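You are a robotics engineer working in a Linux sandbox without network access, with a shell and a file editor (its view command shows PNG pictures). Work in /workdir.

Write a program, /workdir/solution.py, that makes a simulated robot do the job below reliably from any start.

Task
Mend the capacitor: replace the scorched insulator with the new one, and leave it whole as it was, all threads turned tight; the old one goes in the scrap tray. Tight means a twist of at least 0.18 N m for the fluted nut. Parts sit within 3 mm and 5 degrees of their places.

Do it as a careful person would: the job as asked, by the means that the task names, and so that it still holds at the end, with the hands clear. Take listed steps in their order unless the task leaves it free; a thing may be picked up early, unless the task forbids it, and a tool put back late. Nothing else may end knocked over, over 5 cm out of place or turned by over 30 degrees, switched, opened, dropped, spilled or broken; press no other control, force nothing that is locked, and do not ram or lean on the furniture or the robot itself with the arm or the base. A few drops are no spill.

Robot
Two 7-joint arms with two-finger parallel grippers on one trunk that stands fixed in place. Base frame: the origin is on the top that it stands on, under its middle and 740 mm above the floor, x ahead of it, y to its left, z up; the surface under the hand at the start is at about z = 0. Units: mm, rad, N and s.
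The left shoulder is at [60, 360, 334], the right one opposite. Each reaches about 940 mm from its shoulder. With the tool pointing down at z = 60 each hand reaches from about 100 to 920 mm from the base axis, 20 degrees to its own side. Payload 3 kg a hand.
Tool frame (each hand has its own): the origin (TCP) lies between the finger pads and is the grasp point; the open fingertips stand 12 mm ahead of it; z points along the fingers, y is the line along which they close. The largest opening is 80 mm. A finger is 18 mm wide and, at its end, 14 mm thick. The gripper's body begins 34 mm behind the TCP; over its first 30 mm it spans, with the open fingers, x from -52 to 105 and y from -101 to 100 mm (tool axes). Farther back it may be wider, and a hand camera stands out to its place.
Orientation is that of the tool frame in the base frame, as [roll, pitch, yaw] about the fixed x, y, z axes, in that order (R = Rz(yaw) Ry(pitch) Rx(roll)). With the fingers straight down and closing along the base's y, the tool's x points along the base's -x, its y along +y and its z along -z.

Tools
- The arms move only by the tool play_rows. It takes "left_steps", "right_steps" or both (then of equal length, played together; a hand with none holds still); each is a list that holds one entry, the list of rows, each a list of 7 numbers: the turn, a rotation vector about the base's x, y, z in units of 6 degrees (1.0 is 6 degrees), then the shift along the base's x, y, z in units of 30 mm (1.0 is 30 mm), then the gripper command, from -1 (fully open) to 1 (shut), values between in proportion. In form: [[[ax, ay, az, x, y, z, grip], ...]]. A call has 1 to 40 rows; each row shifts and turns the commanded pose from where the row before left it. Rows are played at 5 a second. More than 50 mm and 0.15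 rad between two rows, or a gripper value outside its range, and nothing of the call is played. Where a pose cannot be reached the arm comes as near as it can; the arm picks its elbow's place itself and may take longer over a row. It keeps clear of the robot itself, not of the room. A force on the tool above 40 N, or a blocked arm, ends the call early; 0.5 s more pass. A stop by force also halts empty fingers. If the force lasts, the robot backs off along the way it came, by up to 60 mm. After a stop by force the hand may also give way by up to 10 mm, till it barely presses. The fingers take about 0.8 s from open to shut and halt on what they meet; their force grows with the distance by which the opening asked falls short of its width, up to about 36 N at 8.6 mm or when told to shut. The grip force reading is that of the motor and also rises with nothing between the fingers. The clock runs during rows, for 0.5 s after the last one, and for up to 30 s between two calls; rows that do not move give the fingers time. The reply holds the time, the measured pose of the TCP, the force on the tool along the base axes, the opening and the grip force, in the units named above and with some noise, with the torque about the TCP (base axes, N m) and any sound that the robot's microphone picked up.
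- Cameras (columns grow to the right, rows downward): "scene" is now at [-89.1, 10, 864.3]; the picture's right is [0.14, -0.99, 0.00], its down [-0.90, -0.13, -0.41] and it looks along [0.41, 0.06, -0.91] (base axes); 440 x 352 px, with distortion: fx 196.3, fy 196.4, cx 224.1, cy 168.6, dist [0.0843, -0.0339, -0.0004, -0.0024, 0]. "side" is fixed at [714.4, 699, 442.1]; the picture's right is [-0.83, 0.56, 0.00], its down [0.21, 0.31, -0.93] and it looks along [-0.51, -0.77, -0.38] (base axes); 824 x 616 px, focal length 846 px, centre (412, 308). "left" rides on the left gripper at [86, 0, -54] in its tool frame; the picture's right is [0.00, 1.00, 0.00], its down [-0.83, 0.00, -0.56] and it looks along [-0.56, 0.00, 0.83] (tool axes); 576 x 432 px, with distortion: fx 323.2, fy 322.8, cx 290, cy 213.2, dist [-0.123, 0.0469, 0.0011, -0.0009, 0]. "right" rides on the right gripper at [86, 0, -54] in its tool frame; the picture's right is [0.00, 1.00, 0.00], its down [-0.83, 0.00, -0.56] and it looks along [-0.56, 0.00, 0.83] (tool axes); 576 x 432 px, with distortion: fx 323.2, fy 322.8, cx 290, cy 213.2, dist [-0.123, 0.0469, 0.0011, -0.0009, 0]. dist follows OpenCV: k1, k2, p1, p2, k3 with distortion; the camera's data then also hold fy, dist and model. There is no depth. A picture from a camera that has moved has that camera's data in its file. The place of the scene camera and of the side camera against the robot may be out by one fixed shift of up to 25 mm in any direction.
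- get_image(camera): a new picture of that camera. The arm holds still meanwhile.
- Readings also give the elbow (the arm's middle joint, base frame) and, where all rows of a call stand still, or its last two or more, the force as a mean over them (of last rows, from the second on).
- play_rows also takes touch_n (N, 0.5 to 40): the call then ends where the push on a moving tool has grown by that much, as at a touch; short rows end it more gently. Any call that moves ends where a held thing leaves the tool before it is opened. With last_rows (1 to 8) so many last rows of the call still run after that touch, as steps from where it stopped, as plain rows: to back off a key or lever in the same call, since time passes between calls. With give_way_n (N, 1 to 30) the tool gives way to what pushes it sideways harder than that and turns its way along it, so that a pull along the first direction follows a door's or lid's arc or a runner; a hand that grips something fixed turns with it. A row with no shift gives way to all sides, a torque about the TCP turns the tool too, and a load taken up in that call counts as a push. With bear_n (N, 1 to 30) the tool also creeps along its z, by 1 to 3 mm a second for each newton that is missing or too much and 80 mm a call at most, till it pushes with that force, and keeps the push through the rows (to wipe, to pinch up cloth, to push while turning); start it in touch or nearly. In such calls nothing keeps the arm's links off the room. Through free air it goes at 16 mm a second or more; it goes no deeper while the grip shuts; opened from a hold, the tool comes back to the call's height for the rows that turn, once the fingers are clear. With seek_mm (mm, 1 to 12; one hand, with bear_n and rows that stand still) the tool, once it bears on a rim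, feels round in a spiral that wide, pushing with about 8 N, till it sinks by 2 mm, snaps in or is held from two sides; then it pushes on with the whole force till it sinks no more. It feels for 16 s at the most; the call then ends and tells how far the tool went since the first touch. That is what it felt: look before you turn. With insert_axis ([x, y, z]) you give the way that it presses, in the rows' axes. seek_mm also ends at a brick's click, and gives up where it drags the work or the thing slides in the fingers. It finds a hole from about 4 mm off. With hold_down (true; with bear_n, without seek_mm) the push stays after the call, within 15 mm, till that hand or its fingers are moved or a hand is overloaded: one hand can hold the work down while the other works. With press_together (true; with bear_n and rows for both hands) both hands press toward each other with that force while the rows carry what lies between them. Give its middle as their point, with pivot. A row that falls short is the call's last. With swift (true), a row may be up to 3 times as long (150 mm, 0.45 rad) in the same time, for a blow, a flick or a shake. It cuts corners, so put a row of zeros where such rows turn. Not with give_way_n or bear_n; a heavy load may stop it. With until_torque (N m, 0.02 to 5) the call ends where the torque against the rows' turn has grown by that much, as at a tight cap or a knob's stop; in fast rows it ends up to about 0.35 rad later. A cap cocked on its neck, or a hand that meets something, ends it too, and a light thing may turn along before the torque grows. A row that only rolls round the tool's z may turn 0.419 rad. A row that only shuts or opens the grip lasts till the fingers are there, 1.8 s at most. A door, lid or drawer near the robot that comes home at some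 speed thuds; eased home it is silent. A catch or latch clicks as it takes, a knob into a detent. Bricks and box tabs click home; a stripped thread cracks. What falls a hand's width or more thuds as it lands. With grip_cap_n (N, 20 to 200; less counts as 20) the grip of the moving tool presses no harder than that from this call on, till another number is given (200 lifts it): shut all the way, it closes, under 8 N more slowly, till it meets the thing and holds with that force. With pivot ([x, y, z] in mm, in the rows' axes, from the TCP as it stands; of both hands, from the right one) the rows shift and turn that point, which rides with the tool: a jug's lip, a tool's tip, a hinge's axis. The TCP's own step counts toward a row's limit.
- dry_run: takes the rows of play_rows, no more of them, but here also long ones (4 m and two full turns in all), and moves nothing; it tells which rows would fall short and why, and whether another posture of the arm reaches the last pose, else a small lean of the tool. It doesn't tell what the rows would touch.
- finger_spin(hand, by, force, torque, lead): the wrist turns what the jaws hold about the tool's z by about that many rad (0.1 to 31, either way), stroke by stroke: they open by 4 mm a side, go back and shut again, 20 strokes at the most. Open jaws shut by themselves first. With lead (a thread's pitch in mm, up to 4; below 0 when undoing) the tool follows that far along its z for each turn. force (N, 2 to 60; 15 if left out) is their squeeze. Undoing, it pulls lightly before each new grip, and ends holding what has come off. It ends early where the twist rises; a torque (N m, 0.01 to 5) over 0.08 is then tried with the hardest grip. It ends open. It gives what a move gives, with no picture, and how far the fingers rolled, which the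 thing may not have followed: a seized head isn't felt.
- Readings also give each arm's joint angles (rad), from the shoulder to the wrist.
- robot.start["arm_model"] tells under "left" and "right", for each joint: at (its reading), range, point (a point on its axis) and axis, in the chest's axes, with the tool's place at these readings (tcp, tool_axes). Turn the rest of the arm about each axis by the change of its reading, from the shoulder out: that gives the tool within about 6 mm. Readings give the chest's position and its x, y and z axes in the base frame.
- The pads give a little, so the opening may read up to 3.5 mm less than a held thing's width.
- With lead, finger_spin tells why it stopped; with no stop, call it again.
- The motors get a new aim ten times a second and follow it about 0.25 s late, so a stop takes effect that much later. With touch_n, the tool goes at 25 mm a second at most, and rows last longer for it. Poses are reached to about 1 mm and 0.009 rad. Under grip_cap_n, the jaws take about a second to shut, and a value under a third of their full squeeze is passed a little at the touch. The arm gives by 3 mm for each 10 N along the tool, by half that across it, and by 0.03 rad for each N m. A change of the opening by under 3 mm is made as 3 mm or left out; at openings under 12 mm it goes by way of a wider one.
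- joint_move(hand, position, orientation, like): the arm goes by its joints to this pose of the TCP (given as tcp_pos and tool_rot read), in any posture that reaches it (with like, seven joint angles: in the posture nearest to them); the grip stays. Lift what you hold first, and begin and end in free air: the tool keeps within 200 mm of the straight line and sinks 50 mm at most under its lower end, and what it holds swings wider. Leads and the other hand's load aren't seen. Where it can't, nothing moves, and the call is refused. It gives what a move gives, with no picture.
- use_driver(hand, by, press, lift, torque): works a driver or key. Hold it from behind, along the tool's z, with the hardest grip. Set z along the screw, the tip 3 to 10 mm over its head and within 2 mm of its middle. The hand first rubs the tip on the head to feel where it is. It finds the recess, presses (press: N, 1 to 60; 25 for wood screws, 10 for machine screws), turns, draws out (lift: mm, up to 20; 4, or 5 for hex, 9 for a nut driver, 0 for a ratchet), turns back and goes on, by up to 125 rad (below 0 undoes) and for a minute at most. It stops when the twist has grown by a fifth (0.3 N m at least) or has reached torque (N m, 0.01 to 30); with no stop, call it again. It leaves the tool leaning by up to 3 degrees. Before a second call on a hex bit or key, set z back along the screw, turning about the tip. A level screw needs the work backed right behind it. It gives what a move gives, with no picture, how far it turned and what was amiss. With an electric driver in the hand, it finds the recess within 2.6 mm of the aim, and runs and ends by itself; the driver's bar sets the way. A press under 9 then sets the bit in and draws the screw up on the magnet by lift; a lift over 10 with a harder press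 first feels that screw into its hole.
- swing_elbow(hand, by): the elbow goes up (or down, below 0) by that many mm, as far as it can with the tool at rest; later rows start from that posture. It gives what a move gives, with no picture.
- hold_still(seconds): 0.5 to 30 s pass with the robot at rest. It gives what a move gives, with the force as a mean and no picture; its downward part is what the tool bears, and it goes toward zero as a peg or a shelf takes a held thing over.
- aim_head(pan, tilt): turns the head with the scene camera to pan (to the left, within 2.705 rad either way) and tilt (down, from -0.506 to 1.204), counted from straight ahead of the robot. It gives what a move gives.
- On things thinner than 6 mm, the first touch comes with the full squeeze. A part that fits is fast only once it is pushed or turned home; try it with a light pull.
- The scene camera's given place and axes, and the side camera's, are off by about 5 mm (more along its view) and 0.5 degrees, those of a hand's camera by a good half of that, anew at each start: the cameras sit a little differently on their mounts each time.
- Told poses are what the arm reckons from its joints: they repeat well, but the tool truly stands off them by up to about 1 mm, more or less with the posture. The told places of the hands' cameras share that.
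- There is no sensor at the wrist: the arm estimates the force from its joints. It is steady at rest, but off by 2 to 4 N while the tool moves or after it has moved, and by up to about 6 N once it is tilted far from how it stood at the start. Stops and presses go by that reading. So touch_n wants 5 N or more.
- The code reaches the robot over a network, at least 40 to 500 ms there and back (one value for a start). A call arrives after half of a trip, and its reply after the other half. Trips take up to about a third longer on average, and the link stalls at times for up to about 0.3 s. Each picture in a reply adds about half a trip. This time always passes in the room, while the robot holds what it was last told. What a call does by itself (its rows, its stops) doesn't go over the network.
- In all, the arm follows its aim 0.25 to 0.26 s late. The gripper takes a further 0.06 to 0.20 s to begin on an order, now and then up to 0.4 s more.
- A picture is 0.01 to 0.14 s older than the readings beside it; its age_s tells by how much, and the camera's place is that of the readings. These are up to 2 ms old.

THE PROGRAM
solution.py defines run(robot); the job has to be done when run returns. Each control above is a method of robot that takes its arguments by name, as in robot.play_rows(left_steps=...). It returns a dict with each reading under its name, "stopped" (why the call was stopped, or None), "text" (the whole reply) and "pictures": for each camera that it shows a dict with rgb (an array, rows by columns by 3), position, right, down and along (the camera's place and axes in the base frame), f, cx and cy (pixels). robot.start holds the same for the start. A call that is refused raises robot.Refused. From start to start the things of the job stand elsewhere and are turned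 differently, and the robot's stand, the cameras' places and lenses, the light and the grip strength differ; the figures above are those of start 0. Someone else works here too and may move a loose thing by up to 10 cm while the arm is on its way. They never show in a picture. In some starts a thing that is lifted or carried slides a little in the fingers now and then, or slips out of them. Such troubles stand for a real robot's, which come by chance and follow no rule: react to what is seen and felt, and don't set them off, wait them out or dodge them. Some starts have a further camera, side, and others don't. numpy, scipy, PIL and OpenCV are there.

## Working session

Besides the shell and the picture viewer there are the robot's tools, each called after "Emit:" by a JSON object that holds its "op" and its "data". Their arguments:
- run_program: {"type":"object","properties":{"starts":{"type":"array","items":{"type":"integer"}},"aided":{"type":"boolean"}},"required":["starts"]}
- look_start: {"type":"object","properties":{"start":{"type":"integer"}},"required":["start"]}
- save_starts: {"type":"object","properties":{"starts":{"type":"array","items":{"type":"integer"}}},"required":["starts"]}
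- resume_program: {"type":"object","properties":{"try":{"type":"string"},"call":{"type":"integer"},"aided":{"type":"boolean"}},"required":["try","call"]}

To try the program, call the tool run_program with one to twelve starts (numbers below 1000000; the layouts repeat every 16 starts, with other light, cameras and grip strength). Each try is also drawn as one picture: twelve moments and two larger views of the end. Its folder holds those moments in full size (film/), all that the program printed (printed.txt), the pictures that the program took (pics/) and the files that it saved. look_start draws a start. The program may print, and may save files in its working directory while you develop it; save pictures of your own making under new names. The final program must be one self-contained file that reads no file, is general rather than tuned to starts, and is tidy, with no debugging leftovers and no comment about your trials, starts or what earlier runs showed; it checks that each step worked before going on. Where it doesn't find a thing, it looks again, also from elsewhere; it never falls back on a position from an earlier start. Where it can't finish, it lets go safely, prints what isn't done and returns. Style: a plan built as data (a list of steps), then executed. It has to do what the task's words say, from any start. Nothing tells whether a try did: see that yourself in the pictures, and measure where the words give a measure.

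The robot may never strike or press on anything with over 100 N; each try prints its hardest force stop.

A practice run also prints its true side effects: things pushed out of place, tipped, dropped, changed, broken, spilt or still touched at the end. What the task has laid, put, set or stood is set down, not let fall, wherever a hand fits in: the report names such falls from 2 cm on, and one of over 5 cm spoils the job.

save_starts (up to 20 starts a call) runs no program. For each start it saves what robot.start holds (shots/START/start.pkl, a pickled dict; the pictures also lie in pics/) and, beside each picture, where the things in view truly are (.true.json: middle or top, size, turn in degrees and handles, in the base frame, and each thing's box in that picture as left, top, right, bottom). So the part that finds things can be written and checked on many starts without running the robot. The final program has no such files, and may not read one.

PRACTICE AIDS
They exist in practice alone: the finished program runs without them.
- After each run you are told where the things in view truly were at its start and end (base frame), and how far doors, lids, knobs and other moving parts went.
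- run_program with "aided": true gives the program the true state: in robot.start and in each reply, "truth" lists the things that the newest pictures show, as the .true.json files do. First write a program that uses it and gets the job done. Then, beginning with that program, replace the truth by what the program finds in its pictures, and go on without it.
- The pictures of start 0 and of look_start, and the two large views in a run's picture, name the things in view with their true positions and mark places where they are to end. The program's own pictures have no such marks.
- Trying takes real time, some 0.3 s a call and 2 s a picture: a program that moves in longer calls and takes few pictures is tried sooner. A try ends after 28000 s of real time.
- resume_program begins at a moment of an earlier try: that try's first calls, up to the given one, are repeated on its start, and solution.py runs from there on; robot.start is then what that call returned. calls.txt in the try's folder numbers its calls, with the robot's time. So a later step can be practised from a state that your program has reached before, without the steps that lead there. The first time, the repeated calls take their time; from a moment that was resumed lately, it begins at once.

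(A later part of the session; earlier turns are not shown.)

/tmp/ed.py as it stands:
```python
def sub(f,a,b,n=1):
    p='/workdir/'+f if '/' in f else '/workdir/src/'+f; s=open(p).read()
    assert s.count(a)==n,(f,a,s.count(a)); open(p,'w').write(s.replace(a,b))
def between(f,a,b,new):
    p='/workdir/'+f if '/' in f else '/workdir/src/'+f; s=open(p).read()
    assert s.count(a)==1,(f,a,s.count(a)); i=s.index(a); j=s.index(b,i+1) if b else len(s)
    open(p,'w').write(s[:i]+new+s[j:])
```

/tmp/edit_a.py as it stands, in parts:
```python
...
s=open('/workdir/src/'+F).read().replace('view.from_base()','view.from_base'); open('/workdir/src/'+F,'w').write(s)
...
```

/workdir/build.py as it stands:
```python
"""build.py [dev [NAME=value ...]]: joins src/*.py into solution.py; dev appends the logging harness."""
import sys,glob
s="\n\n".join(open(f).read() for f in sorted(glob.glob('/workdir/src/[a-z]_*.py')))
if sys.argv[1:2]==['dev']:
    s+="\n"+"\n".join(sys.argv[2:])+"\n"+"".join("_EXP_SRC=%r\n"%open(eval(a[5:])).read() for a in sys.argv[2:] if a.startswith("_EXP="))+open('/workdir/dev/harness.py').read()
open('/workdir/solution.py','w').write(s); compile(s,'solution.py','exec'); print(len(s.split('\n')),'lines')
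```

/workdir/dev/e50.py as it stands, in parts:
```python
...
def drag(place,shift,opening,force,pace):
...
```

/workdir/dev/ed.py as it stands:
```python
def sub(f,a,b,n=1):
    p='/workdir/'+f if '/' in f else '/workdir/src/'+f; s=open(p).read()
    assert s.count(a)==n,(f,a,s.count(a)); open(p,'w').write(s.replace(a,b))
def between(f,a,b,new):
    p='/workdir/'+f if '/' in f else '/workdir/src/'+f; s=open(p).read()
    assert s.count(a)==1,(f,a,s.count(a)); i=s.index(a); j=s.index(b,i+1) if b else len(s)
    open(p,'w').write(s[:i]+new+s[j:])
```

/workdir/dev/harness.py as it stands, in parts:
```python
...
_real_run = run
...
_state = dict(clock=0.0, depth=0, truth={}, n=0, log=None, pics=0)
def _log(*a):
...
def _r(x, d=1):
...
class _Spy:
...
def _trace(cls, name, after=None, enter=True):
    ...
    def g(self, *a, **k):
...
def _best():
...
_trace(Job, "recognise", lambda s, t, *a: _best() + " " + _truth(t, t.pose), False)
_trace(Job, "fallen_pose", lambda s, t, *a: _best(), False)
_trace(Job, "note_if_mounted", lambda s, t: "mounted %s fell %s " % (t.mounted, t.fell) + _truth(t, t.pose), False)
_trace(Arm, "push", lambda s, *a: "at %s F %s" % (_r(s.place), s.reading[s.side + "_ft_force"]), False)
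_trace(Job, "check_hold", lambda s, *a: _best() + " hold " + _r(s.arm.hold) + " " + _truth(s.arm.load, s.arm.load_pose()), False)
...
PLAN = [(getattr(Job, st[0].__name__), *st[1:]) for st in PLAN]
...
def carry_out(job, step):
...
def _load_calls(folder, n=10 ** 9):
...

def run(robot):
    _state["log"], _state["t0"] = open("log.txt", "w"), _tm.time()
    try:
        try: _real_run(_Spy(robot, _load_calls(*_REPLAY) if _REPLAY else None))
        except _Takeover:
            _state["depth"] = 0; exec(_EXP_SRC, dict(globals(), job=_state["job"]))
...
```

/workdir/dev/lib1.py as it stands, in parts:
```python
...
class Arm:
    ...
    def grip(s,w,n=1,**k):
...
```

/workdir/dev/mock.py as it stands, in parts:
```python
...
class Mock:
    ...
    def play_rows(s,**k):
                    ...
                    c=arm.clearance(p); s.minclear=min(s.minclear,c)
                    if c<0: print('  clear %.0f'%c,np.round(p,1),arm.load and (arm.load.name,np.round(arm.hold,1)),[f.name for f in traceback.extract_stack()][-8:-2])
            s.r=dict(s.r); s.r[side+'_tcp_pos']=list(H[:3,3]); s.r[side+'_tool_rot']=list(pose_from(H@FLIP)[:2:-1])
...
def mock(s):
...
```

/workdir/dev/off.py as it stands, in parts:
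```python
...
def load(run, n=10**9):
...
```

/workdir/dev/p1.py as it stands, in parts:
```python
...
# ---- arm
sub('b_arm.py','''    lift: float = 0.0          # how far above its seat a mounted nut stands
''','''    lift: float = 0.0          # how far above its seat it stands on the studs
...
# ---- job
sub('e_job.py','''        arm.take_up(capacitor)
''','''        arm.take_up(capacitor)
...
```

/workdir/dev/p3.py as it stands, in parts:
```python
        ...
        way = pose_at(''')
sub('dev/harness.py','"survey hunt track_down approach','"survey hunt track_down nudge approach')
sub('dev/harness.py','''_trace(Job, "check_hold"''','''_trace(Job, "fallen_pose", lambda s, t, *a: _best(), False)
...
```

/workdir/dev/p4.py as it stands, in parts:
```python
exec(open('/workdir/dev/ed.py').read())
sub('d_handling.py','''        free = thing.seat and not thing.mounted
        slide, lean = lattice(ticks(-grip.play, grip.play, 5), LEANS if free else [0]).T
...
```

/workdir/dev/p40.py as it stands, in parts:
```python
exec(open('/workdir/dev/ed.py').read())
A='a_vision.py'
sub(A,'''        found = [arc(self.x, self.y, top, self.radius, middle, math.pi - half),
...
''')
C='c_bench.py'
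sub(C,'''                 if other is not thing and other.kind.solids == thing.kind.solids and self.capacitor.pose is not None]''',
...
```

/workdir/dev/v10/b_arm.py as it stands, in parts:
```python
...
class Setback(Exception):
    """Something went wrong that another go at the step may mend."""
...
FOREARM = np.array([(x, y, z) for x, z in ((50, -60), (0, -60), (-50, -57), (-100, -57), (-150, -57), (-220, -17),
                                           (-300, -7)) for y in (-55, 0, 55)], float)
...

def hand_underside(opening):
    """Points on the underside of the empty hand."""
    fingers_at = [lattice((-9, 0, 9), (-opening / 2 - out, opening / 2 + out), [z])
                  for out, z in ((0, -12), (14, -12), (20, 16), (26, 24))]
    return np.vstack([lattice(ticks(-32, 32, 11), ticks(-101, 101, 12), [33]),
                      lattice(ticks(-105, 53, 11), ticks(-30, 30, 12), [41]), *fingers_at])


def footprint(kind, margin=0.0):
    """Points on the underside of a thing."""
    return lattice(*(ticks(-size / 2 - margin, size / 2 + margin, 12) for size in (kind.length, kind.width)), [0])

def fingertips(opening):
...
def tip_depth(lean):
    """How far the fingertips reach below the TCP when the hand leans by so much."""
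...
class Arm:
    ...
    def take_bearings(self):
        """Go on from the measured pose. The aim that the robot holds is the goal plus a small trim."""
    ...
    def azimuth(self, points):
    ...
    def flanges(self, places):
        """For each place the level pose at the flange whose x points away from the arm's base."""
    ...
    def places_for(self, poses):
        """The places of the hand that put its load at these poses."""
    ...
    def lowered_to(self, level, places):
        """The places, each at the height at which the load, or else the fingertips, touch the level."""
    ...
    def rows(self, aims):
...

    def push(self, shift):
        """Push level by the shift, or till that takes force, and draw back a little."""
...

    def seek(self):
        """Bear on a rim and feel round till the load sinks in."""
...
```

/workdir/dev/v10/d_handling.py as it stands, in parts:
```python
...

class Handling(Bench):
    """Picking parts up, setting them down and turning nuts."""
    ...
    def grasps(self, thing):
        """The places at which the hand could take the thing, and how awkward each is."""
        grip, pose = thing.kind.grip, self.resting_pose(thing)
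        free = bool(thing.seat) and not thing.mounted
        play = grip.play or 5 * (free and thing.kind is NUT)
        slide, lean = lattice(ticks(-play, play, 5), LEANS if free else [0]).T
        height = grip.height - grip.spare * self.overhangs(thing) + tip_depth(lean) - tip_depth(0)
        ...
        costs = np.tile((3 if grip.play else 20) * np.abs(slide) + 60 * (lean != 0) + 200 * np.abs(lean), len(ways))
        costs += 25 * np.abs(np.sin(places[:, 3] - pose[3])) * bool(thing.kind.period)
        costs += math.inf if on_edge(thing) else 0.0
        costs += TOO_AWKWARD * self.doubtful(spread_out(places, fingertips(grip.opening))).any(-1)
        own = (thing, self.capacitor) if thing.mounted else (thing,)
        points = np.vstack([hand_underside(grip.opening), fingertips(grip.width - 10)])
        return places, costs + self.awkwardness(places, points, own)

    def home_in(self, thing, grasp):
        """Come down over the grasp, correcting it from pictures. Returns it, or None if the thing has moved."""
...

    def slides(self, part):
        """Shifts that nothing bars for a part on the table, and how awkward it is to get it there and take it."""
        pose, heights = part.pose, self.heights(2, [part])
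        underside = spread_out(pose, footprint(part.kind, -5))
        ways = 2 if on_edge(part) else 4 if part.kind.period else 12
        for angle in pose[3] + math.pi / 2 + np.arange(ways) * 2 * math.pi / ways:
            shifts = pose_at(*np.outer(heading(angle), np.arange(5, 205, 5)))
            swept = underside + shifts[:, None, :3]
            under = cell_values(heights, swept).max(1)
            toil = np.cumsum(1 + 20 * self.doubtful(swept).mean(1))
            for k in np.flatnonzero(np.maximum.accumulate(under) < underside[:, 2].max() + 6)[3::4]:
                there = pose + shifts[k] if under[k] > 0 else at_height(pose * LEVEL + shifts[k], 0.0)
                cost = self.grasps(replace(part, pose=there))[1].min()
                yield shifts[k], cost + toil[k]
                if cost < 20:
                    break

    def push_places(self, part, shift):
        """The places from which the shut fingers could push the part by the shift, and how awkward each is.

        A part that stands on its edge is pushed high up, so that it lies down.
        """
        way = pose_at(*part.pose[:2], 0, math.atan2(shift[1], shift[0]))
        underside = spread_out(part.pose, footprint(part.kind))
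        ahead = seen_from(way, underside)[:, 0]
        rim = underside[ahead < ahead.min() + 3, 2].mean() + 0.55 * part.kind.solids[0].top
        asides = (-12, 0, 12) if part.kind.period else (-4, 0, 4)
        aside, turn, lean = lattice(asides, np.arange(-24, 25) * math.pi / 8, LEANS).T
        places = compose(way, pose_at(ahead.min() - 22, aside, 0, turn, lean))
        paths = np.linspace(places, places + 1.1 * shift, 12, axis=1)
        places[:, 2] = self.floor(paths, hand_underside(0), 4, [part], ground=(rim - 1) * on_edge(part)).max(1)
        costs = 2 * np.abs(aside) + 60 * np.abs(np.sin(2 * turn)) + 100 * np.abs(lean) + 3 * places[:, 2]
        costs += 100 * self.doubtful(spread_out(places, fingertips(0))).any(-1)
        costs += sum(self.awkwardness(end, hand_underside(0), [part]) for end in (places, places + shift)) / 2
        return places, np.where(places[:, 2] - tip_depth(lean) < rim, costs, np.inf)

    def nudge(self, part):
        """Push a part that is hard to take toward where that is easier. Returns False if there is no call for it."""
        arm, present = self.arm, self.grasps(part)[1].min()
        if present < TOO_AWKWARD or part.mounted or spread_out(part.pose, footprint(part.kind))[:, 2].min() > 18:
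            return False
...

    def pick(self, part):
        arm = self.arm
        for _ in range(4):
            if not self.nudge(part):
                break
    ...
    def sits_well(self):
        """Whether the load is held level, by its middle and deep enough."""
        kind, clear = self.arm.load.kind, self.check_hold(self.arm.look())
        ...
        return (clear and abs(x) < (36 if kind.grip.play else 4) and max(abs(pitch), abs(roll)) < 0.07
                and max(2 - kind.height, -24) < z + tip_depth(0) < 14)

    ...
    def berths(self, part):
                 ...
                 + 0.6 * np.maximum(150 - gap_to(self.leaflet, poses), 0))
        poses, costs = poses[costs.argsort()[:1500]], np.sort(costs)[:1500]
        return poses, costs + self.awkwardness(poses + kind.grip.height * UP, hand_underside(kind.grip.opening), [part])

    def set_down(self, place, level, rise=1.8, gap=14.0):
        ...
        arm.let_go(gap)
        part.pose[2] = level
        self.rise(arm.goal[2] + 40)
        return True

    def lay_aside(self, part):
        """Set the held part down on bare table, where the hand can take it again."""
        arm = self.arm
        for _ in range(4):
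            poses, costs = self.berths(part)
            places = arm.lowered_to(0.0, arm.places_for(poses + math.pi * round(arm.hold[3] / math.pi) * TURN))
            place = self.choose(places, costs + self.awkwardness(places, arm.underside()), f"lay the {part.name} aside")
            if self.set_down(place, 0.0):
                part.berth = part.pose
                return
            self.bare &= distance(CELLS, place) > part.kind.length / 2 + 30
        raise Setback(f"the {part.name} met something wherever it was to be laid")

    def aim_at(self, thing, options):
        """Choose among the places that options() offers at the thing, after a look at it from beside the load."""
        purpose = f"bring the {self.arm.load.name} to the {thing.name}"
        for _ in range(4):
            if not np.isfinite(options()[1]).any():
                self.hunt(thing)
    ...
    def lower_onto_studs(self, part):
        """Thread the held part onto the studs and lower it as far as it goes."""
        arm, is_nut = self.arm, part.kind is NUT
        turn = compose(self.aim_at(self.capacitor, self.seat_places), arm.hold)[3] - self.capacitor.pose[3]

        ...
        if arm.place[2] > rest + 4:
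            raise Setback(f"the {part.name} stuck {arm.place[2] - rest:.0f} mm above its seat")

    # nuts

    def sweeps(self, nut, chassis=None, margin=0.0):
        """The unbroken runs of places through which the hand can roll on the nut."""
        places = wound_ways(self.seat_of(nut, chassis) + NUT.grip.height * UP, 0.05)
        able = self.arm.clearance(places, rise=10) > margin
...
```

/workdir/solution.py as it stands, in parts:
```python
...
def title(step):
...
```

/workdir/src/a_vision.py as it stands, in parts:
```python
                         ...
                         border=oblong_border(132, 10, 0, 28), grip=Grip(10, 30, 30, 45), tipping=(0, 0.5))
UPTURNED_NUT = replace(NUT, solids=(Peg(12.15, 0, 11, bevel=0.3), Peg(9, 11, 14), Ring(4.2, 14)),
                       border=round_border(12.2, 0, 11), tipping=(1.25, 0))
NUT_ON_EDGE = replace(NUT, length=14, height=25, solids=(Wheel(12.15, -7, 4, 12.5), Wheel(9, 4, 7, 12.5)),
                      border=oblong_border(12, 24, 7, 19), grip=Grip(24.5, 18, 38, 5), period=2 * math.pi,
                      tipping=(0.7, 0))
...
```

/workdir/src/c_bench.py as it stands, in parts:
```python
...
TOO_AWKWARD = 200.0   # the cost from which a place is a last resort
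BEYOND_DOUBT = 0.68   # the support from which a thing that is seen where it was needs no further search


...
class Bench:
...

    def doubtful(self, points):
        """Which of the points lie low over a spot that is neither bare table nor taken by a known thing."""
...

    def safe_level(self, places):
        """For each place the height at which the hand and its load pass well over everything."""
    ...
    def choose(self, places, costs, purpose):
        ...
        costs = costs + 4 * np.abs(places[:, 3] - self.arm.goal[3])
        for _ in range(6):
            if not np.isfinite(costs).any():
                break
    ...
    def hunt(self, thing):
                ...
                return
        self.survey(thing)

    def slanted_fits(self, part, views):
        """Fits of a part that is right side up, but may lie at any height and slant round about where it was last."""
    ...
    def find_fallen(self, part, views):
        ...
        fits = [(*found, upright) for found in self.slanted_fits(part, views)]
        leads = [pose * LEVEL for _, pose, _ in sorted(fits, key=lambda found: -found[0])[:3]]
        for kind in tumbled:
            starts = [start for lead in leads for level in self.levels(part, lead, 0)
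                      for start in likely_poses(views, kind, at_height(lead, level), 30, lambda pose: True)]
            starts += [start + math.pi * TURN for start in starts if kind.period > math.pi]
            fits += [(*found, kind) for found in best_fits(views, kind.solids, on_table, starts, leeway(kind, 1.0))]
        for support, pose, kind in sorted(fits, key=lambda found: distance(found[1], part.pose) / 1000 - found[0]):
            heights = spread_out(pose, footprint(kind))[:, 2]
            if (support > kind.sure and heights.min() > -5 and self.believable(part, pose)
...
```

```bash
cd /workdir; cat > dev/p41.py <<'EOF'
exec(open('/workdir/dev/ed.py').read())
A,B,C,D,E='a_vision.py','b_arm.py','c_bench.py','d_handling.py','e_job.py'
sub(A,"Peg(9, 11, 14), Ring(4.2, 14))","Ring(8.8, 14), Ring(4.2, 14))")
sub(A,"grip=Grip(24.5, 18, 38, 5)","grip=Grip(24.5, 20, 38, 5)")
# arm
between(B,'def hand_underside(','def footprint','''def hand_underside(opening):
    """Points on the underside of the empty hand, and on the side that comes down when it leans forward."""
    fingers_at = [lattice((-9, 0, 9), (-opening / 2 - out, opening / 2 + out), [z])
                  for out, z in ((0, -12), (14, -12), (20, 16), (26, 24))]
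    return np.vstack([lattice(ticks(-32, 32, 11), ticks(-101, 101, 12), [33]),
                      lattice(ticks(-105, 53, 11), ticks(-30, 30, 12), [41]), *fingers_at,
                      lattice([32], (-101, -68, 68, 101), (60, 90, 120)),
                      lattice([53], (-30, 0, 30), (70, 100, 130, 160))])


''')
between(B,'    def push(self, shift)','    def seek','''    def drag(self, shift):
        """Bear on what the fingertips touch, and take it along by the shift."""
        self.reading = self.robot.play_rows(**self.rows([self.aim, *np.linspace(self.aim, self.aim + shift, 38)]),
                                            bear_n=10)
        self.take_bearings()

''')
# bench
sub(C,'''BEYOND_DOUBT = 0.68   # the support from which a thing that is seen where it was needs no further search
''','''BEYOND_DOUBT = 0.68   # the support from which no other reading of the pictures needs to be weighed
''')
between(C,'    def doubtful(','    def safe_level','''    def doubtful(self, points, low=10.0):
        """Which of the points lie low over a spot that is neither bare table nor taken by a known thing."""
        return cell_values(~self.bare & np.isinf(self.heights(4)), points) & (points[..., 2] < low)

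    def floor(self, places, points, margin, without=(), ground=-6.0):
        """For each place the height under which these points of the hand, or the forearm, would meet something."""
        wrists = self.arm.flanges(places) - 90 * np.hypot(places[..., 4], places[..., 5])[..., None] * UP
        points = np.concatenate([spread_out(places, points), spread_out(wrists, FOREARM)], -2)
        heights = np.maximum(self.heights(margin, without), ground)
        return places[..., 2] + (cell_values(heights, points) - points[..., 2]).max(-1)

''')
sub(C,'''                return
        self.survey(thing)
''','''                return
        thing.lost |= bool(thing.seat)
        self.survey(thing)
''')
sub(C,'''        for support, pose, kind in sorted(fits, key=lambda found: distance(found[1], part.pose) / 1000 - found[0]):
''','''        # An upturned nut has all the edges of an upright one, and the rim of its collar besides.
        collars = [found for found in fits if found[2] is UPTURNED_NUT and found[0] > BEYOND_DOUBT]
        fits.sort(key=lambda found: distance(found[1], part.pose) / 1000 - found[0])
        for support, pose, kind in collars + fits:
''')
# handling
between(D,'LEANS = ','class Handling','''LEANS = (0.0, -0.2, 0.25, 0.5, -0.45)   # how the hand may lean about the line along which its jaws close
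LEAN_LIMITS = (-0.55, 0.85)              # beyond which its body meets the table before the fingers do
LOWEST_OVER_STUD = STUD_TOP - 32         # for the TCP, where the gripper's body is over a stud


''')
sub(D,'''        costs += math.inf if on_edge(thing) else 0.0
        costs += TOO_AWKWARD * self.doubtful(spread_out(places, fingertips(grip.opening))).any(-1)
        own = (thing, self.capacitor) if thing.mounted else (thing,)
        points = np.vstack([hand_underside(grip.opening), fingertips(grip.width - 10)])
''','''        tipped = places[:, 4] + kind.tipping[0] * np.cos((places[:, 3] - pose[3]) * bool(kind.period))
        costs[(tipped < LEAN_LIMITS[0]) | (tipped > LEAN_LIMITS[1])] = np.inf
        points = np.vstack([hand_underside(grip.opening), fingertips(grip.width - 10)])
        costs += TOO_AWKWARD * self.doubtful(spread_out(places, fingertips(grip.opening))).any(-1)
        own = (thing, self.capacitor) if thing.mounted else (thing,)
''')
sub(D,'''        grip, pose = thing.kind.grip, self.resting_pose(thing)
        free = bool(thing.seat) and not thing.mounted
        play = grip.play or 5 * (free and thing.kind is NUT)
''','''        kind, grip, pose = thing.kind, thing.kind.grip, self.resting_pose(thing)
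        free = bool(thing.seat) and not thing.mounted
        play = grip.play or 5 * (free and kind is NUT)
''')
sub(D,"np.abs(np.sin(places[:, 3] - pose[3])) * bool(thing.kind.period)","np.abs(np.sin(places[:, 3] - pose[3])) * bool(kind.period)")
sub(D,'''        points = np.vstack([hand_underside(grip.opening), fingertips(grip.width - 10)])
        costs += TOO_AWKWARD * self.doubtful(spread_out(places, fingertips(grip.opening))).any(-1)
        own = (thing, self.capacitor) if thing.mounted else (thing,)
''','''        costs += TOO_AWKWARD * self.doubtful(spread_out(places, fingertips(grip.opening))).any(-1)
        points = np.vstack([hand_underside(grip.opening), fingertips(grip.width - 10)])
        costs += 5 * self.doubtful(spread_out(places, points[points[:, 2] > 30]), UNKNOWN_HEIGHT).sum(-1)
        own = (thing, self.capacitor) if thing.mounted else (thing,)
''')
between(D,'    def slides(','    def pick(','''    def slides(self, part):
        """Poses to which nothing bars a part from sliding, and how awkward it is to get it there and take it."""
        pose, heights = part.pose, self.heights(2, [part])
        underside = spread_out(pose, footprint(part.kind, -3))
        for angle in pose[3] + np.arange(12) * math.pi / 6:
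            shifts = pose_at(*np.outer(heading(angle), np.arange(5, 205, 5)))
            swept = underside + shifts[:, None, :3]
            under = cell_values(heights, swept).max(1)
            toil = np.cumsum(1 + 20 * self.doubtful(swept).mean(1))
            for k in np.flatnonzero(np.maximum.accumulate(under) < underside[:, 2].max() + 6)[3::4]:
                there = pose + shifts[k] if under[k] > 0 else at_height(pose * LEVEL + shifts[k], 0.0)
                cost = self.grasps(replace(part, pose=there))[1].min()
                yield there, cost + toil[k]
                if cost < 20:
                    break

    def drag_places(self, part, there):
        """The places at which the shut fingers could bear on the part to drag it there, and how awkward each is."""
        kind, reach = part.kind, max(part.kind.length / 2 - 14, 0)
        spots = [x for x in ticks(-reach, reach, 18) if kind is not TERMINAL_PLATE or abs(x) > 30]
        x, yaw, lean = lattice(spots, np.arange(-12, 13) * math.pi / 8, LEANS[:4]).T
        top = pose_at(x, 0, 6 if kind is TERMINAL_PLATE else kind.height)
        hands = pose_at(0, 0, tip_depth(lean), yaw + self.arm.azimuth(part.pose), lean)
        stages = np.linspace(*(compose(pose, top) * [1, 1, 1, 0, 0, 0] + hands for pose in (part.pose, there)), 5)
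        costs = np.max([self.awkwardness(places, hand_underside(0), [part]) for places in stages], 0)
        return stages[0], costs + 0.5 * np.abs(x) + 100 * np.abs(lean)

    def nudge(self, part):
        """Drag a part that is hard to take toward where that is easier. Returns False if there is no call for it."""
        arm, present = self.arm, self.grasps(part)[1].min()
        if present < TOO_AWKWARD or part.mounted or spread_out(part.pose, footprint(part.kind))[:, 2].min() > 18:
            return False
        options = [(cost + self.drag_places(part, there)[1].min() / 2, there) for there, cost in self.slides(part)
                   if cost < present]
        cost, there = min(options, key=lambda option: option[0], default=(math.inf, None))
        if not cost < present:
            return False
        place = self.choose(*self.drag_places(part, there), f"drag the {part.name} free")
        self.come_clear()
        arm.set_jaws(0.0)
        self.travel(place + 30 * UP)
        part.lost = part.fell = True
        with self.trying(place):
            arm.settle(place + 25 * UP)
            if abs(arm.touch_down(place[2])) > 5:
                raise Setback(f"the fingers did not come down on the {part.name}")
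        arm.drag(pose_at(*(there - part.pose)[:2]))
        part.pose = part.pose + pose_at(*(arm.goal - place)[:2])
        self.come_clear()
        arm.set_jaws(80.0)
        self.track_down(part)
        return True

''')
sub(D,'''        """Whether the load is held level, by its middle and deep enough."""''','''        """Whether the load is held right side up, level, by its middle and deep enough."""''')
sub(D,'''                and max(2 - kind.height, -24) < z + tip_depth(0) < 14)''','''                and max(2 - kind.height, -24) < z + tip_depth(0) < 14 and not any(kind.tipping))''')
sub(D,'''        for _ in range(4):
            lay_aslant''','''        for _ in range(6):
            lay_aslant''')
sub(D,'''        poses, costs = poses[costs.argsort()[:1500]], np.sort(costs)[:1500]
        return poses, costs + self.awkwardness(poses + kind.grip.height * UP, hand_underside(kind.grip.opening), [part])
''','''        likely = np.concatenate([costs.argsort()[:1500], costs.argsort()[1500::13]])
        poses, costs = poses[likely], costs[likely]
        return poses, costs + self.awkwardness(poses + kind.grip.height * UP, hand_underside(kind.grip.opening), [part])
''')
between(D,'    def lay_aside(','    def aim_at','''    def lay_aside(self, part):
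        """Set the held part down on bare table, where the hand can take it again. One that has tumbled is tipped."""
        arm = self.arm
        for _ in range(4):
            poses, costs = self.berths(part)
            turn = pose_at(0, 0, 0, math.pi * round(arm.hold[3] / math.pi), *part.kind.tipping)
            places, points = arm.lowered_to(0.0, arm.places_for(poses + turn)), arm.underside()
            costs += 5 * self.doubtful(spread_out(places, points[points[:, 2] > 30]), UNKNOWN_HEIGHT).sum(-1)
            place = self.choose(places, costs + self.awkwardness(places, points), f"lay the {part.name} aside")
            if self.set_down(place, 0.0):
                if part.lost:
                    self.track_down(part)
                part.berth = part.pose
                return
            self.bare &= distance(CELLS, place) > part.kind.length / 2 + 30
        raise Setback(f"the {part.name} met something wherever it was to be laid")

''')
sub(D,'''        part.pose[2] = level
''','''        part.pose[2] = level
        part.lost = part.fell = any(part.kind.tipping)
''')
sub(D,'''            raise Setback(f"the {part.name} stuck {arm.place[2] - rest:.0f} mm above its seat")
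''','''            raise Setback(f"the {part.name} stuck {arm.place[2] - rest:.0f} mm above its seat")
        if is_nut and arm.place[2] < rest - 4.5:
            self.come_clear()
            self.lay_aside(part)
            part.lost = part.fell = True
            raise Setback(f"the {part.name} did not meet its thread")
''')
sub(E,'''        arm, is_nut = self.arm, part.kind is NUT
        if not part.mounted''','''        arm, is_nut = self.arm, part.kind in attitudes(NUT)
        if not part.mounted''')
H='dev/harness.py'
sub(H,'_trace(Job, "fallen_pose", lambda s, t, *a: _best(), False)','_trace(Job, "find_fallen", lambda s, t, *a: _best() + " tipping %s " % (t.kind.tipping,) + _r(t.pose), False)')
sub(H,'_trace(Arm, "push"','_trace(Arm, "drag"')
EOF
python3 dev/p41.py; grep -n "touch_down(" runs/03[245]*/log.txt | grep -v "^.*set_down" | awk '{print}' | head -0; python3 - <<'EOF'
import re,glob,numpy as np
v=[]
for f in glob.glob('/workdir/runs/03[2345]*/log.txt'):
    L=open(f).read().split('\n'); on=False
    for l in L:
        if 'lower_onto_studs(' in l: on='nut' in l
        m=re.search(r'touch_down\([^)]*\) -> (-?[\d.]+)',l)
        if m and on: v.append((float(m.group(1)),f.split('/')[-2])); on=False
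v.sort(); print(len(v),v[:12],v[-5:],np.percentile([a for a,b in v],[10,50,90]))
EOF
```

```text
62 [(-6.12, '035_start209'), (-1.31, '032_start61'), (-1.26, '035_start211'), (-1.25, '034_start58'), (-1.21, '035_start210'), (-1.15, '034_start201'), (-1.01, '035_start219'), (-0.96, '035_start212'), (-0.95, '034_start208'), (-0.91, '034_start202'), (-0.91, '035_start212'), (-0.89, '034_start207')] [(3.61, '033_start56'), (5.92, '033_start56'), (6.96, '033_start56'), (7.13, '032_start49'), (7.71, '033_start56')] [-1.005 -0.33   0.854]
```

```bash
cd /workdir; cat > dev/p42.py <<'EOF'
exec(open('/workdir/dev/ed.py').read())
D='d_handling.py'
sub(D,'''        if is_nut and arm.place[2] < rest - 4.5:
            self.come_clear()
            self.lay_aside(part)
            part.lost = part.fell = True
            raise Setback(f"the {part.name} did not meet its thread")
''','''        if is_nut and arm.place[2] < rest - 4:
            self.come_clear()
            self.lay_aside(part)
            part.kind = UPTURNED_NUT
            raise Setback(f"the {part.name} slid past its thread, as it would upside down")
''')
EOF
python3 dev/p42.py; export OMP_NUM_THREADS=1; (timeout 280 python3 dev/t40.py | awk '{print $1,$2,$3,$(NF-5),$(NF-4),$(NF-3),$(NF-2),$(NF-1)}' | grep -E "t180|t90|UPT|EDGE|NONE") ; timeout 280 python3 dev/mock.py 0 3 6 10
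```

```text
2933 462 UPTURNED_NUT z7.0 t180 0.89 0.84 0.60
2933 491 UPTURNED_NUT z7.0 t180 0.89 0.78 0.55
2946 289 BRIDGE_ON_EDGE true z14.0 t90 0.49 0.94
3249 492 UPTURNED_NUT z7.0 t180 0.90 0.85 0.64
3251 160 NUT_ON_EDGE 0.62 0.55 0.79 rev 0.77
3251 307 NUT_ON_EDGE 0.57 0.46 0.88 rev 0.68
3256 621 UPTURNED_NUT zNone tNone 0.00 0.00 0.00
3256 724 UPTURNED_NUT z7.0 t180 0.90 0.79 0.52
3257 268 BRIDGE_ON_EDGE true z14.0 t90 0.49 0.95
3257 291 BRIDGE_ON_EDGE true z14.0 t90 0.56 0.95
3257 341 BRIDGE_ON_EDGE true z14.0 t90 0.53 0.95
3257 365 BRIDGE_ON_EDGE true z14.0 t90 0.54 0.97
3257 394 BRIDGE_ON_EDGE true z14.0 t90 0.54 0.95
3257 418 BRIDGE_ON_EDGE true z14.0 t90 0.52 0.96
3257 443 BRIDGE true z14.0 t90 0.50 0.00
3257 468 BRIDGE_ON_EDGE true z14.0 t90 0.52 0.97
3257 496 BRIDGE_ON_EDGE true z14.0 t90 0.51 0.94
3257 522 BRIDGE_ON_EDGE true z14.0 t90 0.52 0.94
3257 546 BRIDGE_ON_EDGE true z14.0 t90 0.52 0.94
3257 600 BRIDGE_ON_EDGE true z14.0 t90 0.53 0.95
3356 621 UPTURNED_NUT zNone tNone 0.00 0.00 0.00
35209 552 UPTURNED_NUT z7.0 t180 0.92 0.84 0.54
0 ok calls 529 rows 2244 minclear 22 cpu 18
3 ok calls 566 rows 2429 minclear 13 cpu 21
6 ok calls 569 rows 2377 minclear -16 cpu 23
10 ok calls 567 rows 2331 minclear 4 cpu 21
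  clear -16 [223.1 245.7  75.7   1.9  -0.   -0. ] ('capacitor', array([  0. ,   0. , -72. ,  -3.1,  -0. ,  -0. ])) ['run', 'worker', 'mock', 'carry_out', 'make_room', 'shift_capacitor']
  clear -14 [224.5 244.6  76.8   1.9  -0.   -0. ] ('capacitor', array([  0. ,   0. , -72. ,  -3.1,  -0. ,  -0. ])) ['run', 'worker', 'mock', 'carry_out', 'make_room', 'shift_capacitor']
  clear -11 [226.9 242.9  76.8   1.9  -0.   -0. ] ('capacitor', array([  0. ,   0. , -72. ,  -3.1,  -0. ,  -0. ])) ['run', 'worker', 'mock', 'carry_out', 'make_room', 'shift_capacitor']
  clear -8 [229.2 241.1  76.8   1.9  -0.   -0. ] ('capacitor', array([  0. ,   0. , -72. ,  -3.1,  -0. ,  -0. ])) ['run', 'worker', 'mock', 'carry_out', 'make_room', 'shift_capacitor']
  clear -5 [231.5 239.4  76.8   1.9  -0.   -0. ] ('capacitor', array([  0. ,   0. , -72. ,  -3.1,  -0. ,  -0. ])) ['run', 'worker', 'mock', 'carry_out', 'make_room', 'shift_capacitor']
  clear -3 [233.8 237.6  76.8   1.9  -0.   -0. ] ('capacitor', array([  0. ,   0. , -72. ,  -3.1,  -0. ,  -0. ])) ['run', 'worker', 'mock', 'carry_out', 'make_room', 'shift_capacitor']
  clear -1 [234.7 237.   76.8   1.9   0.   -0. ] ('capacitor', array([ -0. ,   0. , -67.2,  -3.1,   0. ,  -0. ])) ['run', 'worker', 'mock', 'carry_out', 'put_back', 'shift_capacitor']
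  clear -4 [232.4 238.7  76.8   1.9   0.   -0. ] ('capacitor', array([ -0. ,   0. , -67.2,  -3.1,   0. ,  -0. ])) ['run', 'worker', 'mock', 'carry_out', 'put_back', 'shift_capacitor']
  clear -7 [230.1 240.5  76.8   1.9   0.   -0. ] ('capacitor', array([ -0. ,   0. , -67.2,  -3.1,   0. ,  -0. ])) ['run', 'worker', 'mock', 'carry_out', 'put_back', 'shift_capacitor']
  clear -10 [227.7 242.2  76.8   1.9   0.   -0. ] ('capacitor', array([ -0. ,   0. , -67.2,  -3.1,   0. ,  -0. ])) ['run', 'worker', 'mock', 'carry_out', 'put_back', 'shift_capacitor']
  clear -13 [225.4 244.   76.8   1.9   0.   -0. ] ('capacitor', array([ -0. ,   0. , -67.2,  -3.1,   0. ,  -0. ])) ['run', 'worker', 'mock', 'carry_out', 'put_back', 'shift_capacitor']
  clear -16 [223.1 245.7  76.8   1.9   0.   -0. ] ('capacitor', array([ -0. ,   0. , -67.2,  -3.1,   0. ,  -0. ])) ['run', 'worker', 'mock', 'carry_out', 'put_back', 'shift_capacitor']
  clear -16 [223.1 245.7  77.6   1.9   0.   -0. ] ('capacitor', array([ -0. ,   0. , -67.2,  -3.1,   0. ,  -0. ])) ['worker', 'mock', 'carry_out', 'put_back', 'shift_capacitor', 'ease_off']
  clear -16 [223.1 245.7  77.6   1.9   0.   -0. ] ('capacitor', array([ -0. ,   0. , -67.2,  -3.1,   0. ,  -0. ])) ['worker', 'mock', 'carry_out', 'put_back', 'shift_capacitor', 'ease_off']
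```

```bash
cd /workdir; ls runs/032_start51 runs/035_start209 dev | head -120 | tr '\n' ' '; cat > dev/p43.py <<'EOF'
exec(open('/workdir/dev/ed.py').read())
C='c_bench.py'
sub(C,'''        leads = [pose * LEVEL for _, pose, _ in sorted(fits, key=lambda found: -found[0])[:3]]
        for kind in tumbled:
            starts = [start for lead in leads for level in self.levels(part, lead, 0)
                      for start in likely_poses(views, kind, at_height(lead, level), 30, lambda pose: True)]
''','''        middles = [at_height(part.pose * LEVEL, level) for level in self.levels(part, part.pose, 170)]
        for kind in tumbled:
            starts = [start for middle in middles
                      for start in likely_poses(views, kind, middle, 170, partial(self.believable, part))]
''')
sub('dev/mock.py',"if c<0: print(","if c<0 and arm.load is not s.job.capacitor: print(")
EOF
python3 dev/p43.py;  export OMP_NUM_THREADS=1; timeout 500 python3 dev/t40.py > dev/t40.out; grep -E "t180|t90|UPT|EDGE|NONE" dev/t40.out; awk '{print $NF}' dev/t40.out | sort -n | tail -1
```

```text
dev: a.png a_vision_v1.py bench0.pkl bench1.pkl bench10.pkl bench11.pkl bench12.pkl bench13.pkl bench14.pkl bench15.pkl bench2.pkl bench3.pkl bench4.pkl bench5.pkl bench6.pkl bench7.pkl bench8.pkl bench9.pkl casts.pkl colours.py e20.py e21.py e30.py e31.py e40.py e50.py ed.py exp10.py exp11.py exp12.py exp13.py exp14.py fitcol.py fitcol2.py harness.py hues.pkl inc.sh kin.py layouts.py lg.sh lib0.py lib1.py mock.py mont.py mount0.pkl mp.py o.png off.py p1.py p2.py p3.py p4.py p40.py p41.py p42.py rd.py rp.py show.py t1.py t10.py t11.py t12.py t13.py t14.py t15.py t2.py t20.py t21.py t22.py t23.py t24.py t25.py t26.py t27.py t28.py t29.py t3.py t30.py t31.py t32.py t33.py t34.py t35.py t36.py t37.py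 t4.py t40.py t41.py t42.py t43.py t5.py t6.py t7.py t8.py t9.py truth.py v10 v2 v3 v4 v5 v6 v7 v8 v9 verdicts.pkl vt.py  runs/032_start51: calls.pkl calls.txt film film.png log.txt pics printed.txt solution.py  runs/035_start209: 2933 462 UPTURNED_NUT   e[-0.   0.4  0. ] yaw 0.00 true z7.0 t180  0.89 0.84 0.00 3s
2933 491 UPTURNED_NUT   e[ 0.4 -0.3  0. ] yaw 0.00 true z7.0 t180  0.89 0.77 0.00 3s
2946 289 BRIDGE_ON_EDGE e[ 0.2 -0.4  0.2] yaw 0.50 true z14.0 t90  0.49 0.94 6s
3248 219 UPTURNED_NUT   eNone yaw 0.00 true zNone tNone  0.00 0.00 0.00 3s
3249 492 UPTURNED_NUT   e[1.1 0.3 0. ] yaw 0.00 true z7.0 t180  0.90 0.85 0.62 3s
3251 160 NUT_ON_EDGE    e[-0.1 -0.7 -0.8] yaw 1.71 true z13.0 t90  0.62 0.55 0.78 rev 0.76 4s
3251 307 NUT_ON_EDGE    e[-0.7 -0.6 -0.4] yaw 2.22 true z13.0 t90  0.57 0.53 0.87 rev 0.68 4s
3256 621 UPTURNED_NUT   eNone yaw 0.00 true zNone tNone  0.00 0.00 0.00 4s
3256 724 UPTURNED_NUT   e[-0.3  0.1  0. ] yaw 0.00 true z7.0 t180  0.90 0.79 0.49 4s
3257 268 BRIDGE_ON_EDGE e[-0.3 -0.1  0.7] yaw -0.17 true z14.0 t90  0.49 0.95 4s
3257 291 BRIDGE_ON_EDGE e[ 0.4 -0.2  0.7] yaw -0.17 true z14.0 t90  0.56 0.95 4s
3257 341 BRIDGE_ON_EDGE e[-0.7  0.3  0.3] yaw -0.18 true z14.0 t90  0.53 0.92 5s
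3257 365 BRIDGE_ON_EDGE e[ 0.  -0.3  0.2] yaw -0.18 true z14.0 t90  0.54 0.97 5s
3257 394 BRIDGE_ON_EDGE e[ 0.2 -0.5  0.2] yaw -0.18 true z14.0 t90  0.54 0.95 5s
3257 418 BRIDGE_ON_EDGE e[-0.7 -0.3  0.9] yaw -0.18 true z14.0 t90  0.52 0.96 5s
3257 443 BRIDGE_ON_EDGE e[-0.9 -0.1  1. ] yaw -0.19 true z14.0 t90  0.50 0.97 4s
3257 468 BRIDGE_ON_EDGE e[-0.8  0.5  0.2] yaw -0.19 true z14.0 t90  0.52 0.97 5s
3257 496 BRIDGE_ON_EDGE e[0.4 0.3 0.6] yaw -0.20 true z14.0 t90  0.51 0.94 4s
3257 522 BRIDGE_ON_EDGE e[-0.4  0.3  0.7] yaw -0.20 true z14.0 t90  0.52 0.94 5s
3257 546 BRIDGE_ON_EDGE e[ 0.2 -0.   0.6] yaw -0.21 true z14.0 t90  0.52 0.94 5s
3257 600 BRIDGE_ON_EDGE e[-0.6  0.3  0.4] yaw -0.21 true z14.0 t90  0.53 0.94 5s
3356 621 UPTURNED_NUT   eNone yaw 0.00 true zNone tNone  0.00 0.00 0.00 4s
35209 552 UPTURNED_NUT   e[ 0.7 -0.2  0. ] yaw 0.00 true z7.0 t180  0.92 0.83 0.59 3s
9s
```

```bash
cd /workdir; head -5 runs/032_start51/calls.txt; cat > dev/state.py <<'EOF'
"""state.py RUN N: replays RUN's own program offline up to its call N and saves the job's state in dev/state_RUN_N.pkl."""
import sys,os,pickle,re,tempfile
run,n=sys.argv[1],int(sys.argv[2]); folder='/workdir/runs/'+run
os.chdir(tempfile.mkdtemp())
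import types; m=types.ModuleType('old'); sys.modules['old']=m; g=m.__dict__
exec(compile(open(folder+'/solution.py').read(),'old','exec'),g)
g['_REPLAY']=(folder,n); g['_EXP']='x'; g['_STOP']=None
g['_EXP_SRC']='''
keys="mounted lift tilt pose lost fell berth".split(); arm=job.arm
names={id(v):k for k,v in globals().items() if isinstance(v,Kind)}
step=[l for l in open("log.txt").read().split("\\n") if "=====" in l][-1].split("===== ")[1].split(" real")[0]
S=dict(things={t.name:{k:getattr(t,k) for k in keys} for t in job.things.values()},kinds={t.name:names.get(id(t.kind),"CHASSIS") for t in job.things.values()},
  job={k:getattr(job,k) for k in ("bare","work_yaw","twist","home")},
  arm={k:getattr(arm,k) for k in "mount doubt cast opening pillars hold aim goal trim reading".split() if hasattr(arm,k)},load=arm.load and arm.load.name,step=step,start=job.robot.start,clock=_state["clock"])
_pk.dump(S,open("/workdir/dev/state_%s_%d.pkl","wb")); print(step,"clock",S["clock"],"lost",[t.name for t in job.things.values() if t.lost],"differs",open("log.txt").read().count("DIFFERS"))
'''%(run,n)
class R:
    class Refused(Exception): pass
g['run'](R())
S=pickle.load(open('/workdir/dev/state_%s_%d.pkl'%(run,n),'rb'))
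L=[l for l in open(folder+'/calls.txt') if re.search(r'\b%s\b'%re.escape('%.1f'%S['clock']),l)]; print(''.join(L)[:400])
EOF
cat > dev/p44.py <<'EOF'
exec(open('/workdir/dev/ed.py').read())
H='dev/harness.py'
sub(H,'''        try: _real_run(_Spy(robot, _load_calls(*_REPLAY) if _REPLAY else None))
''','''        try: _from_state(robot) if _STATE else _real_run(_Spy(robot, _load_calls(*_REPLAY) if _REPLAY else None))
''')
sub(H,'''def run(robot):
''','''_STATE = globals().get("_STATE")
def _from_state(robot):
    S = _pk.load(open(_STATE, "rb")); spy = _Spy(robot, [S["start"]]); job = _state["job"] = Job(spy); _state["taken"] = 1
    for name, d in S["things"].items(): job.things[name].__dict__.update(d, kind=globals()[S["kinds"][name]])
    job.__dict__.update(S["job"]); job.arm.__dict__.update(S["arm"]); job.arm.load = job.things.get(S["load"])
    _log("FROM STATE", robot.start.get("clock"), S["clock"], robot.start.get("right_tcp_pos"), job.arm.reading["right_tcp_pos"])
    if _EXP: exec(_EXP_SRC, dict(globals(), job=job))
    else:
        try: job.recover()
        except Setback as e: print("recover:", e)
    for step in PLAN[[title(s) for s in PLAN].index(S["step"]):]:
        if not carry_out(job, step): job.give_up(); print("Not done:", title(step)); return
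    print("done")

def run(robot):
''')
EOF
python3 dev/p44.py; export OMP_NUM_THREADS=1; grep -n "track_down(" runs/035_start209/log.txt runs/035_start106/log.txt runs/032_start51/log.txt runs/032_start57/log.txt runs/032_start55/log.txt | head -20; python3 dev/state.py 035_start209 552 & python3 dev/state.py 035_start106 266; wait
```

```text
1 1.2 s play_rows
2 2.9 s play_rows
3 11.5 s play_rows
4 13.1 s play_rows
5 15.5 s joint_move
runs/035_start209/log.txt:531: 552  902.8  track_down(second nut)
runs/035_start106/log.txt:234: 266  448.3  track_down(clamp bridge)
runs/032_start51/log.txt:146: 160  232.8  track_down(first nut)
runs/032_start51/log.txt:303: 307  398.7  track_down(first nut)
runs/032_start51/log.txt:556: 567  767.5  track_down(scorched insulator)
runs/032_start57/log.txt:234: 268  447.8  track_down(clamp bridge)
runs/032_start57/log.txt:257: 291  487.4  track_down(clamp bridge)
runs/032_start57/log.txt:280: 317  531.6  track_down(clamp bridge)
runs/032_start57/log.txt:302: 341  572.2  track_down(clamp bridge)
runs/032_start57/log.txt:325: 365  615.1  track_down(clamp bridge)
runs/032_start57/log.txt:357: 394  661.4  track_down(clamp bridge)
runs/032_start57/log.txt:380: 418  701.6  track_down(clamp bridge)
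runs/032_start57/log.txt:404: 443  747.0  track_down(clamp bridge)
runs/032_start57/log.txt:428: 468  791.8  track_down(clamp bridge)
runs/032_start57/log.txt:459: 496  835.1  track_down(clamp bridge)
runs/032_start57/log.txt:481: 522  879.8  track_down(clamp bridge)
runs/032_start57/log.txt:503: 546  921.5  track_down(clamp bridge)
runs/032_start57/log.txt:555: 600 1015.0  track_down(clamp bridge)
runs/032_start57/log.txt:586: 629 1059.7  track_down(clamp bridge)
runs/032_start57/log.txt:610: 654 1109.4  track_down(clamp bridge)
take off clamp bridge: the clamp bridge slipped out of the fingers
take off clamp bridge clock 448.3 lost ['clamp bridge'] differs 0
calls 266 clock 448 real 24
266 448.3 s play_rows

put on second nut: the second nut slipped out of the fingers
put on second nut clock 902.8 lost ['second nut'] differs 0
calls 552 clock 903 real 38
552 902.8 s play_rows
```

```bash
cd /workdir; export OMP_NUM_THREADS=1; python3 dev/state.py 032_start51 160 & python3 dev/state.py 032_start57 268; wait; python3 build.py dev "_STATE='/workdir/dev/state_035_start106_266.pkl'" "_STOP='take off terminal plate'"
```

```text
take off first nut: the first nut slipped out of the fingers
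take off first nut clock 232.8 lost ['first nut'] differs 0
calls 160 clock 233 real 20
162 232.8 s play_rows

take off clamp bridge: the clamp bridge slipped out of the fingers
take off clamp bridge clock 447.8 lost ['clamp bridge'] differs 0
calls 268 clock 448 real 21
270 447.8 s play_rows

2228 lines
```

Emit:
{"op": "resume_program", "data": {"try": "035_start106", "call": 266, "aided": true}}

```text
start 106: the program ran to its end; ended at 588 s after 69 calls; force stops 0; side effects: none; picture: runs/037_start106/film.png
truly, at the start (base frame, mm): capacitor chassis middle [225.0, 221.0, 46.0], turned -90.0 degrees; stand-off middle [225.0, 271.0, 28.0], turned -90.0 degrees; stand-off middle [224.0, 171.0, 28.0], turned -90.0 degrees; lower plate middle [225.0, 221.0, 45.0], turned -90.0 degrees; new insulator middle [125.0, -9.0, 25.0], turned -82.0 degrees; terminal plate middle [225.0, 221.0, 72.0], turned -90.0 degrees; clamp bridge middle [225.0, 221.0, 64.0], turned -90.0 degrees; fluted nut middle [225.0, 271.0, 76.0], turned -90.0 degrees; fluted nut middle [224.0, 171.0, 76.0], turned -90.0 degrees; scorched insulator middle [225.0, 221.0, 50.0], turned -90.0 degrees; scrap top [386.0, 3.0, 4.0], turned -95.0 degrees; leaflet middle [569.0, 210.0, 133.0], turned -92.0 degrees; scrap tray middle [386.0, 3.0, 18.0], turned -95.0 degrees; plate rest middle [240.0, 500.0, 11.0], turned -90.0 degrees
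truly, at the end (base frame, mm): capacitor chassis middle [252.0, 211.0, 46.0], turned -89.0 degrees; stand-off middle [251.0, 261.0, 28.0], turned -89.0 degrees; stand-off middle [252.0, 161.0, 28.0], turned -89.0 degrees; lower plate middle [252.0, 211.0, 45.0], turned -89.0 degrees; new insulator middle [125.0, -9.0, 25.0], turned -82.0 degrees; terminal plate middle [252.0, 211.0, 72.0], turned -89.0 degrees; clamp bridge middle [92.0, 173.0, 5.0], turned -117.0 degrees; fluted nut middle [343.0, 243.0, 7.0], turned -43.0 degrees; fluted nut middle [188.0, -8.0, 7.0], turned -33.0 degrees; scorched insulator middle [252.0, 211.0, 51.0], turned -89.0 degrees; scrap top [386.0, 3.0, 4.0], turned -95.0 degrees; insulator rest middle [125.0, -9.0, 11.0], turned -82.0 degrees; scrap tray middle [386.0, 3.0, 18.0], turned -95.0 degrees; plate rest middle [240.0, 500.0, 11.0], turned -90.0 degrees
stopped early
calls 69 clock 588 real 145
```

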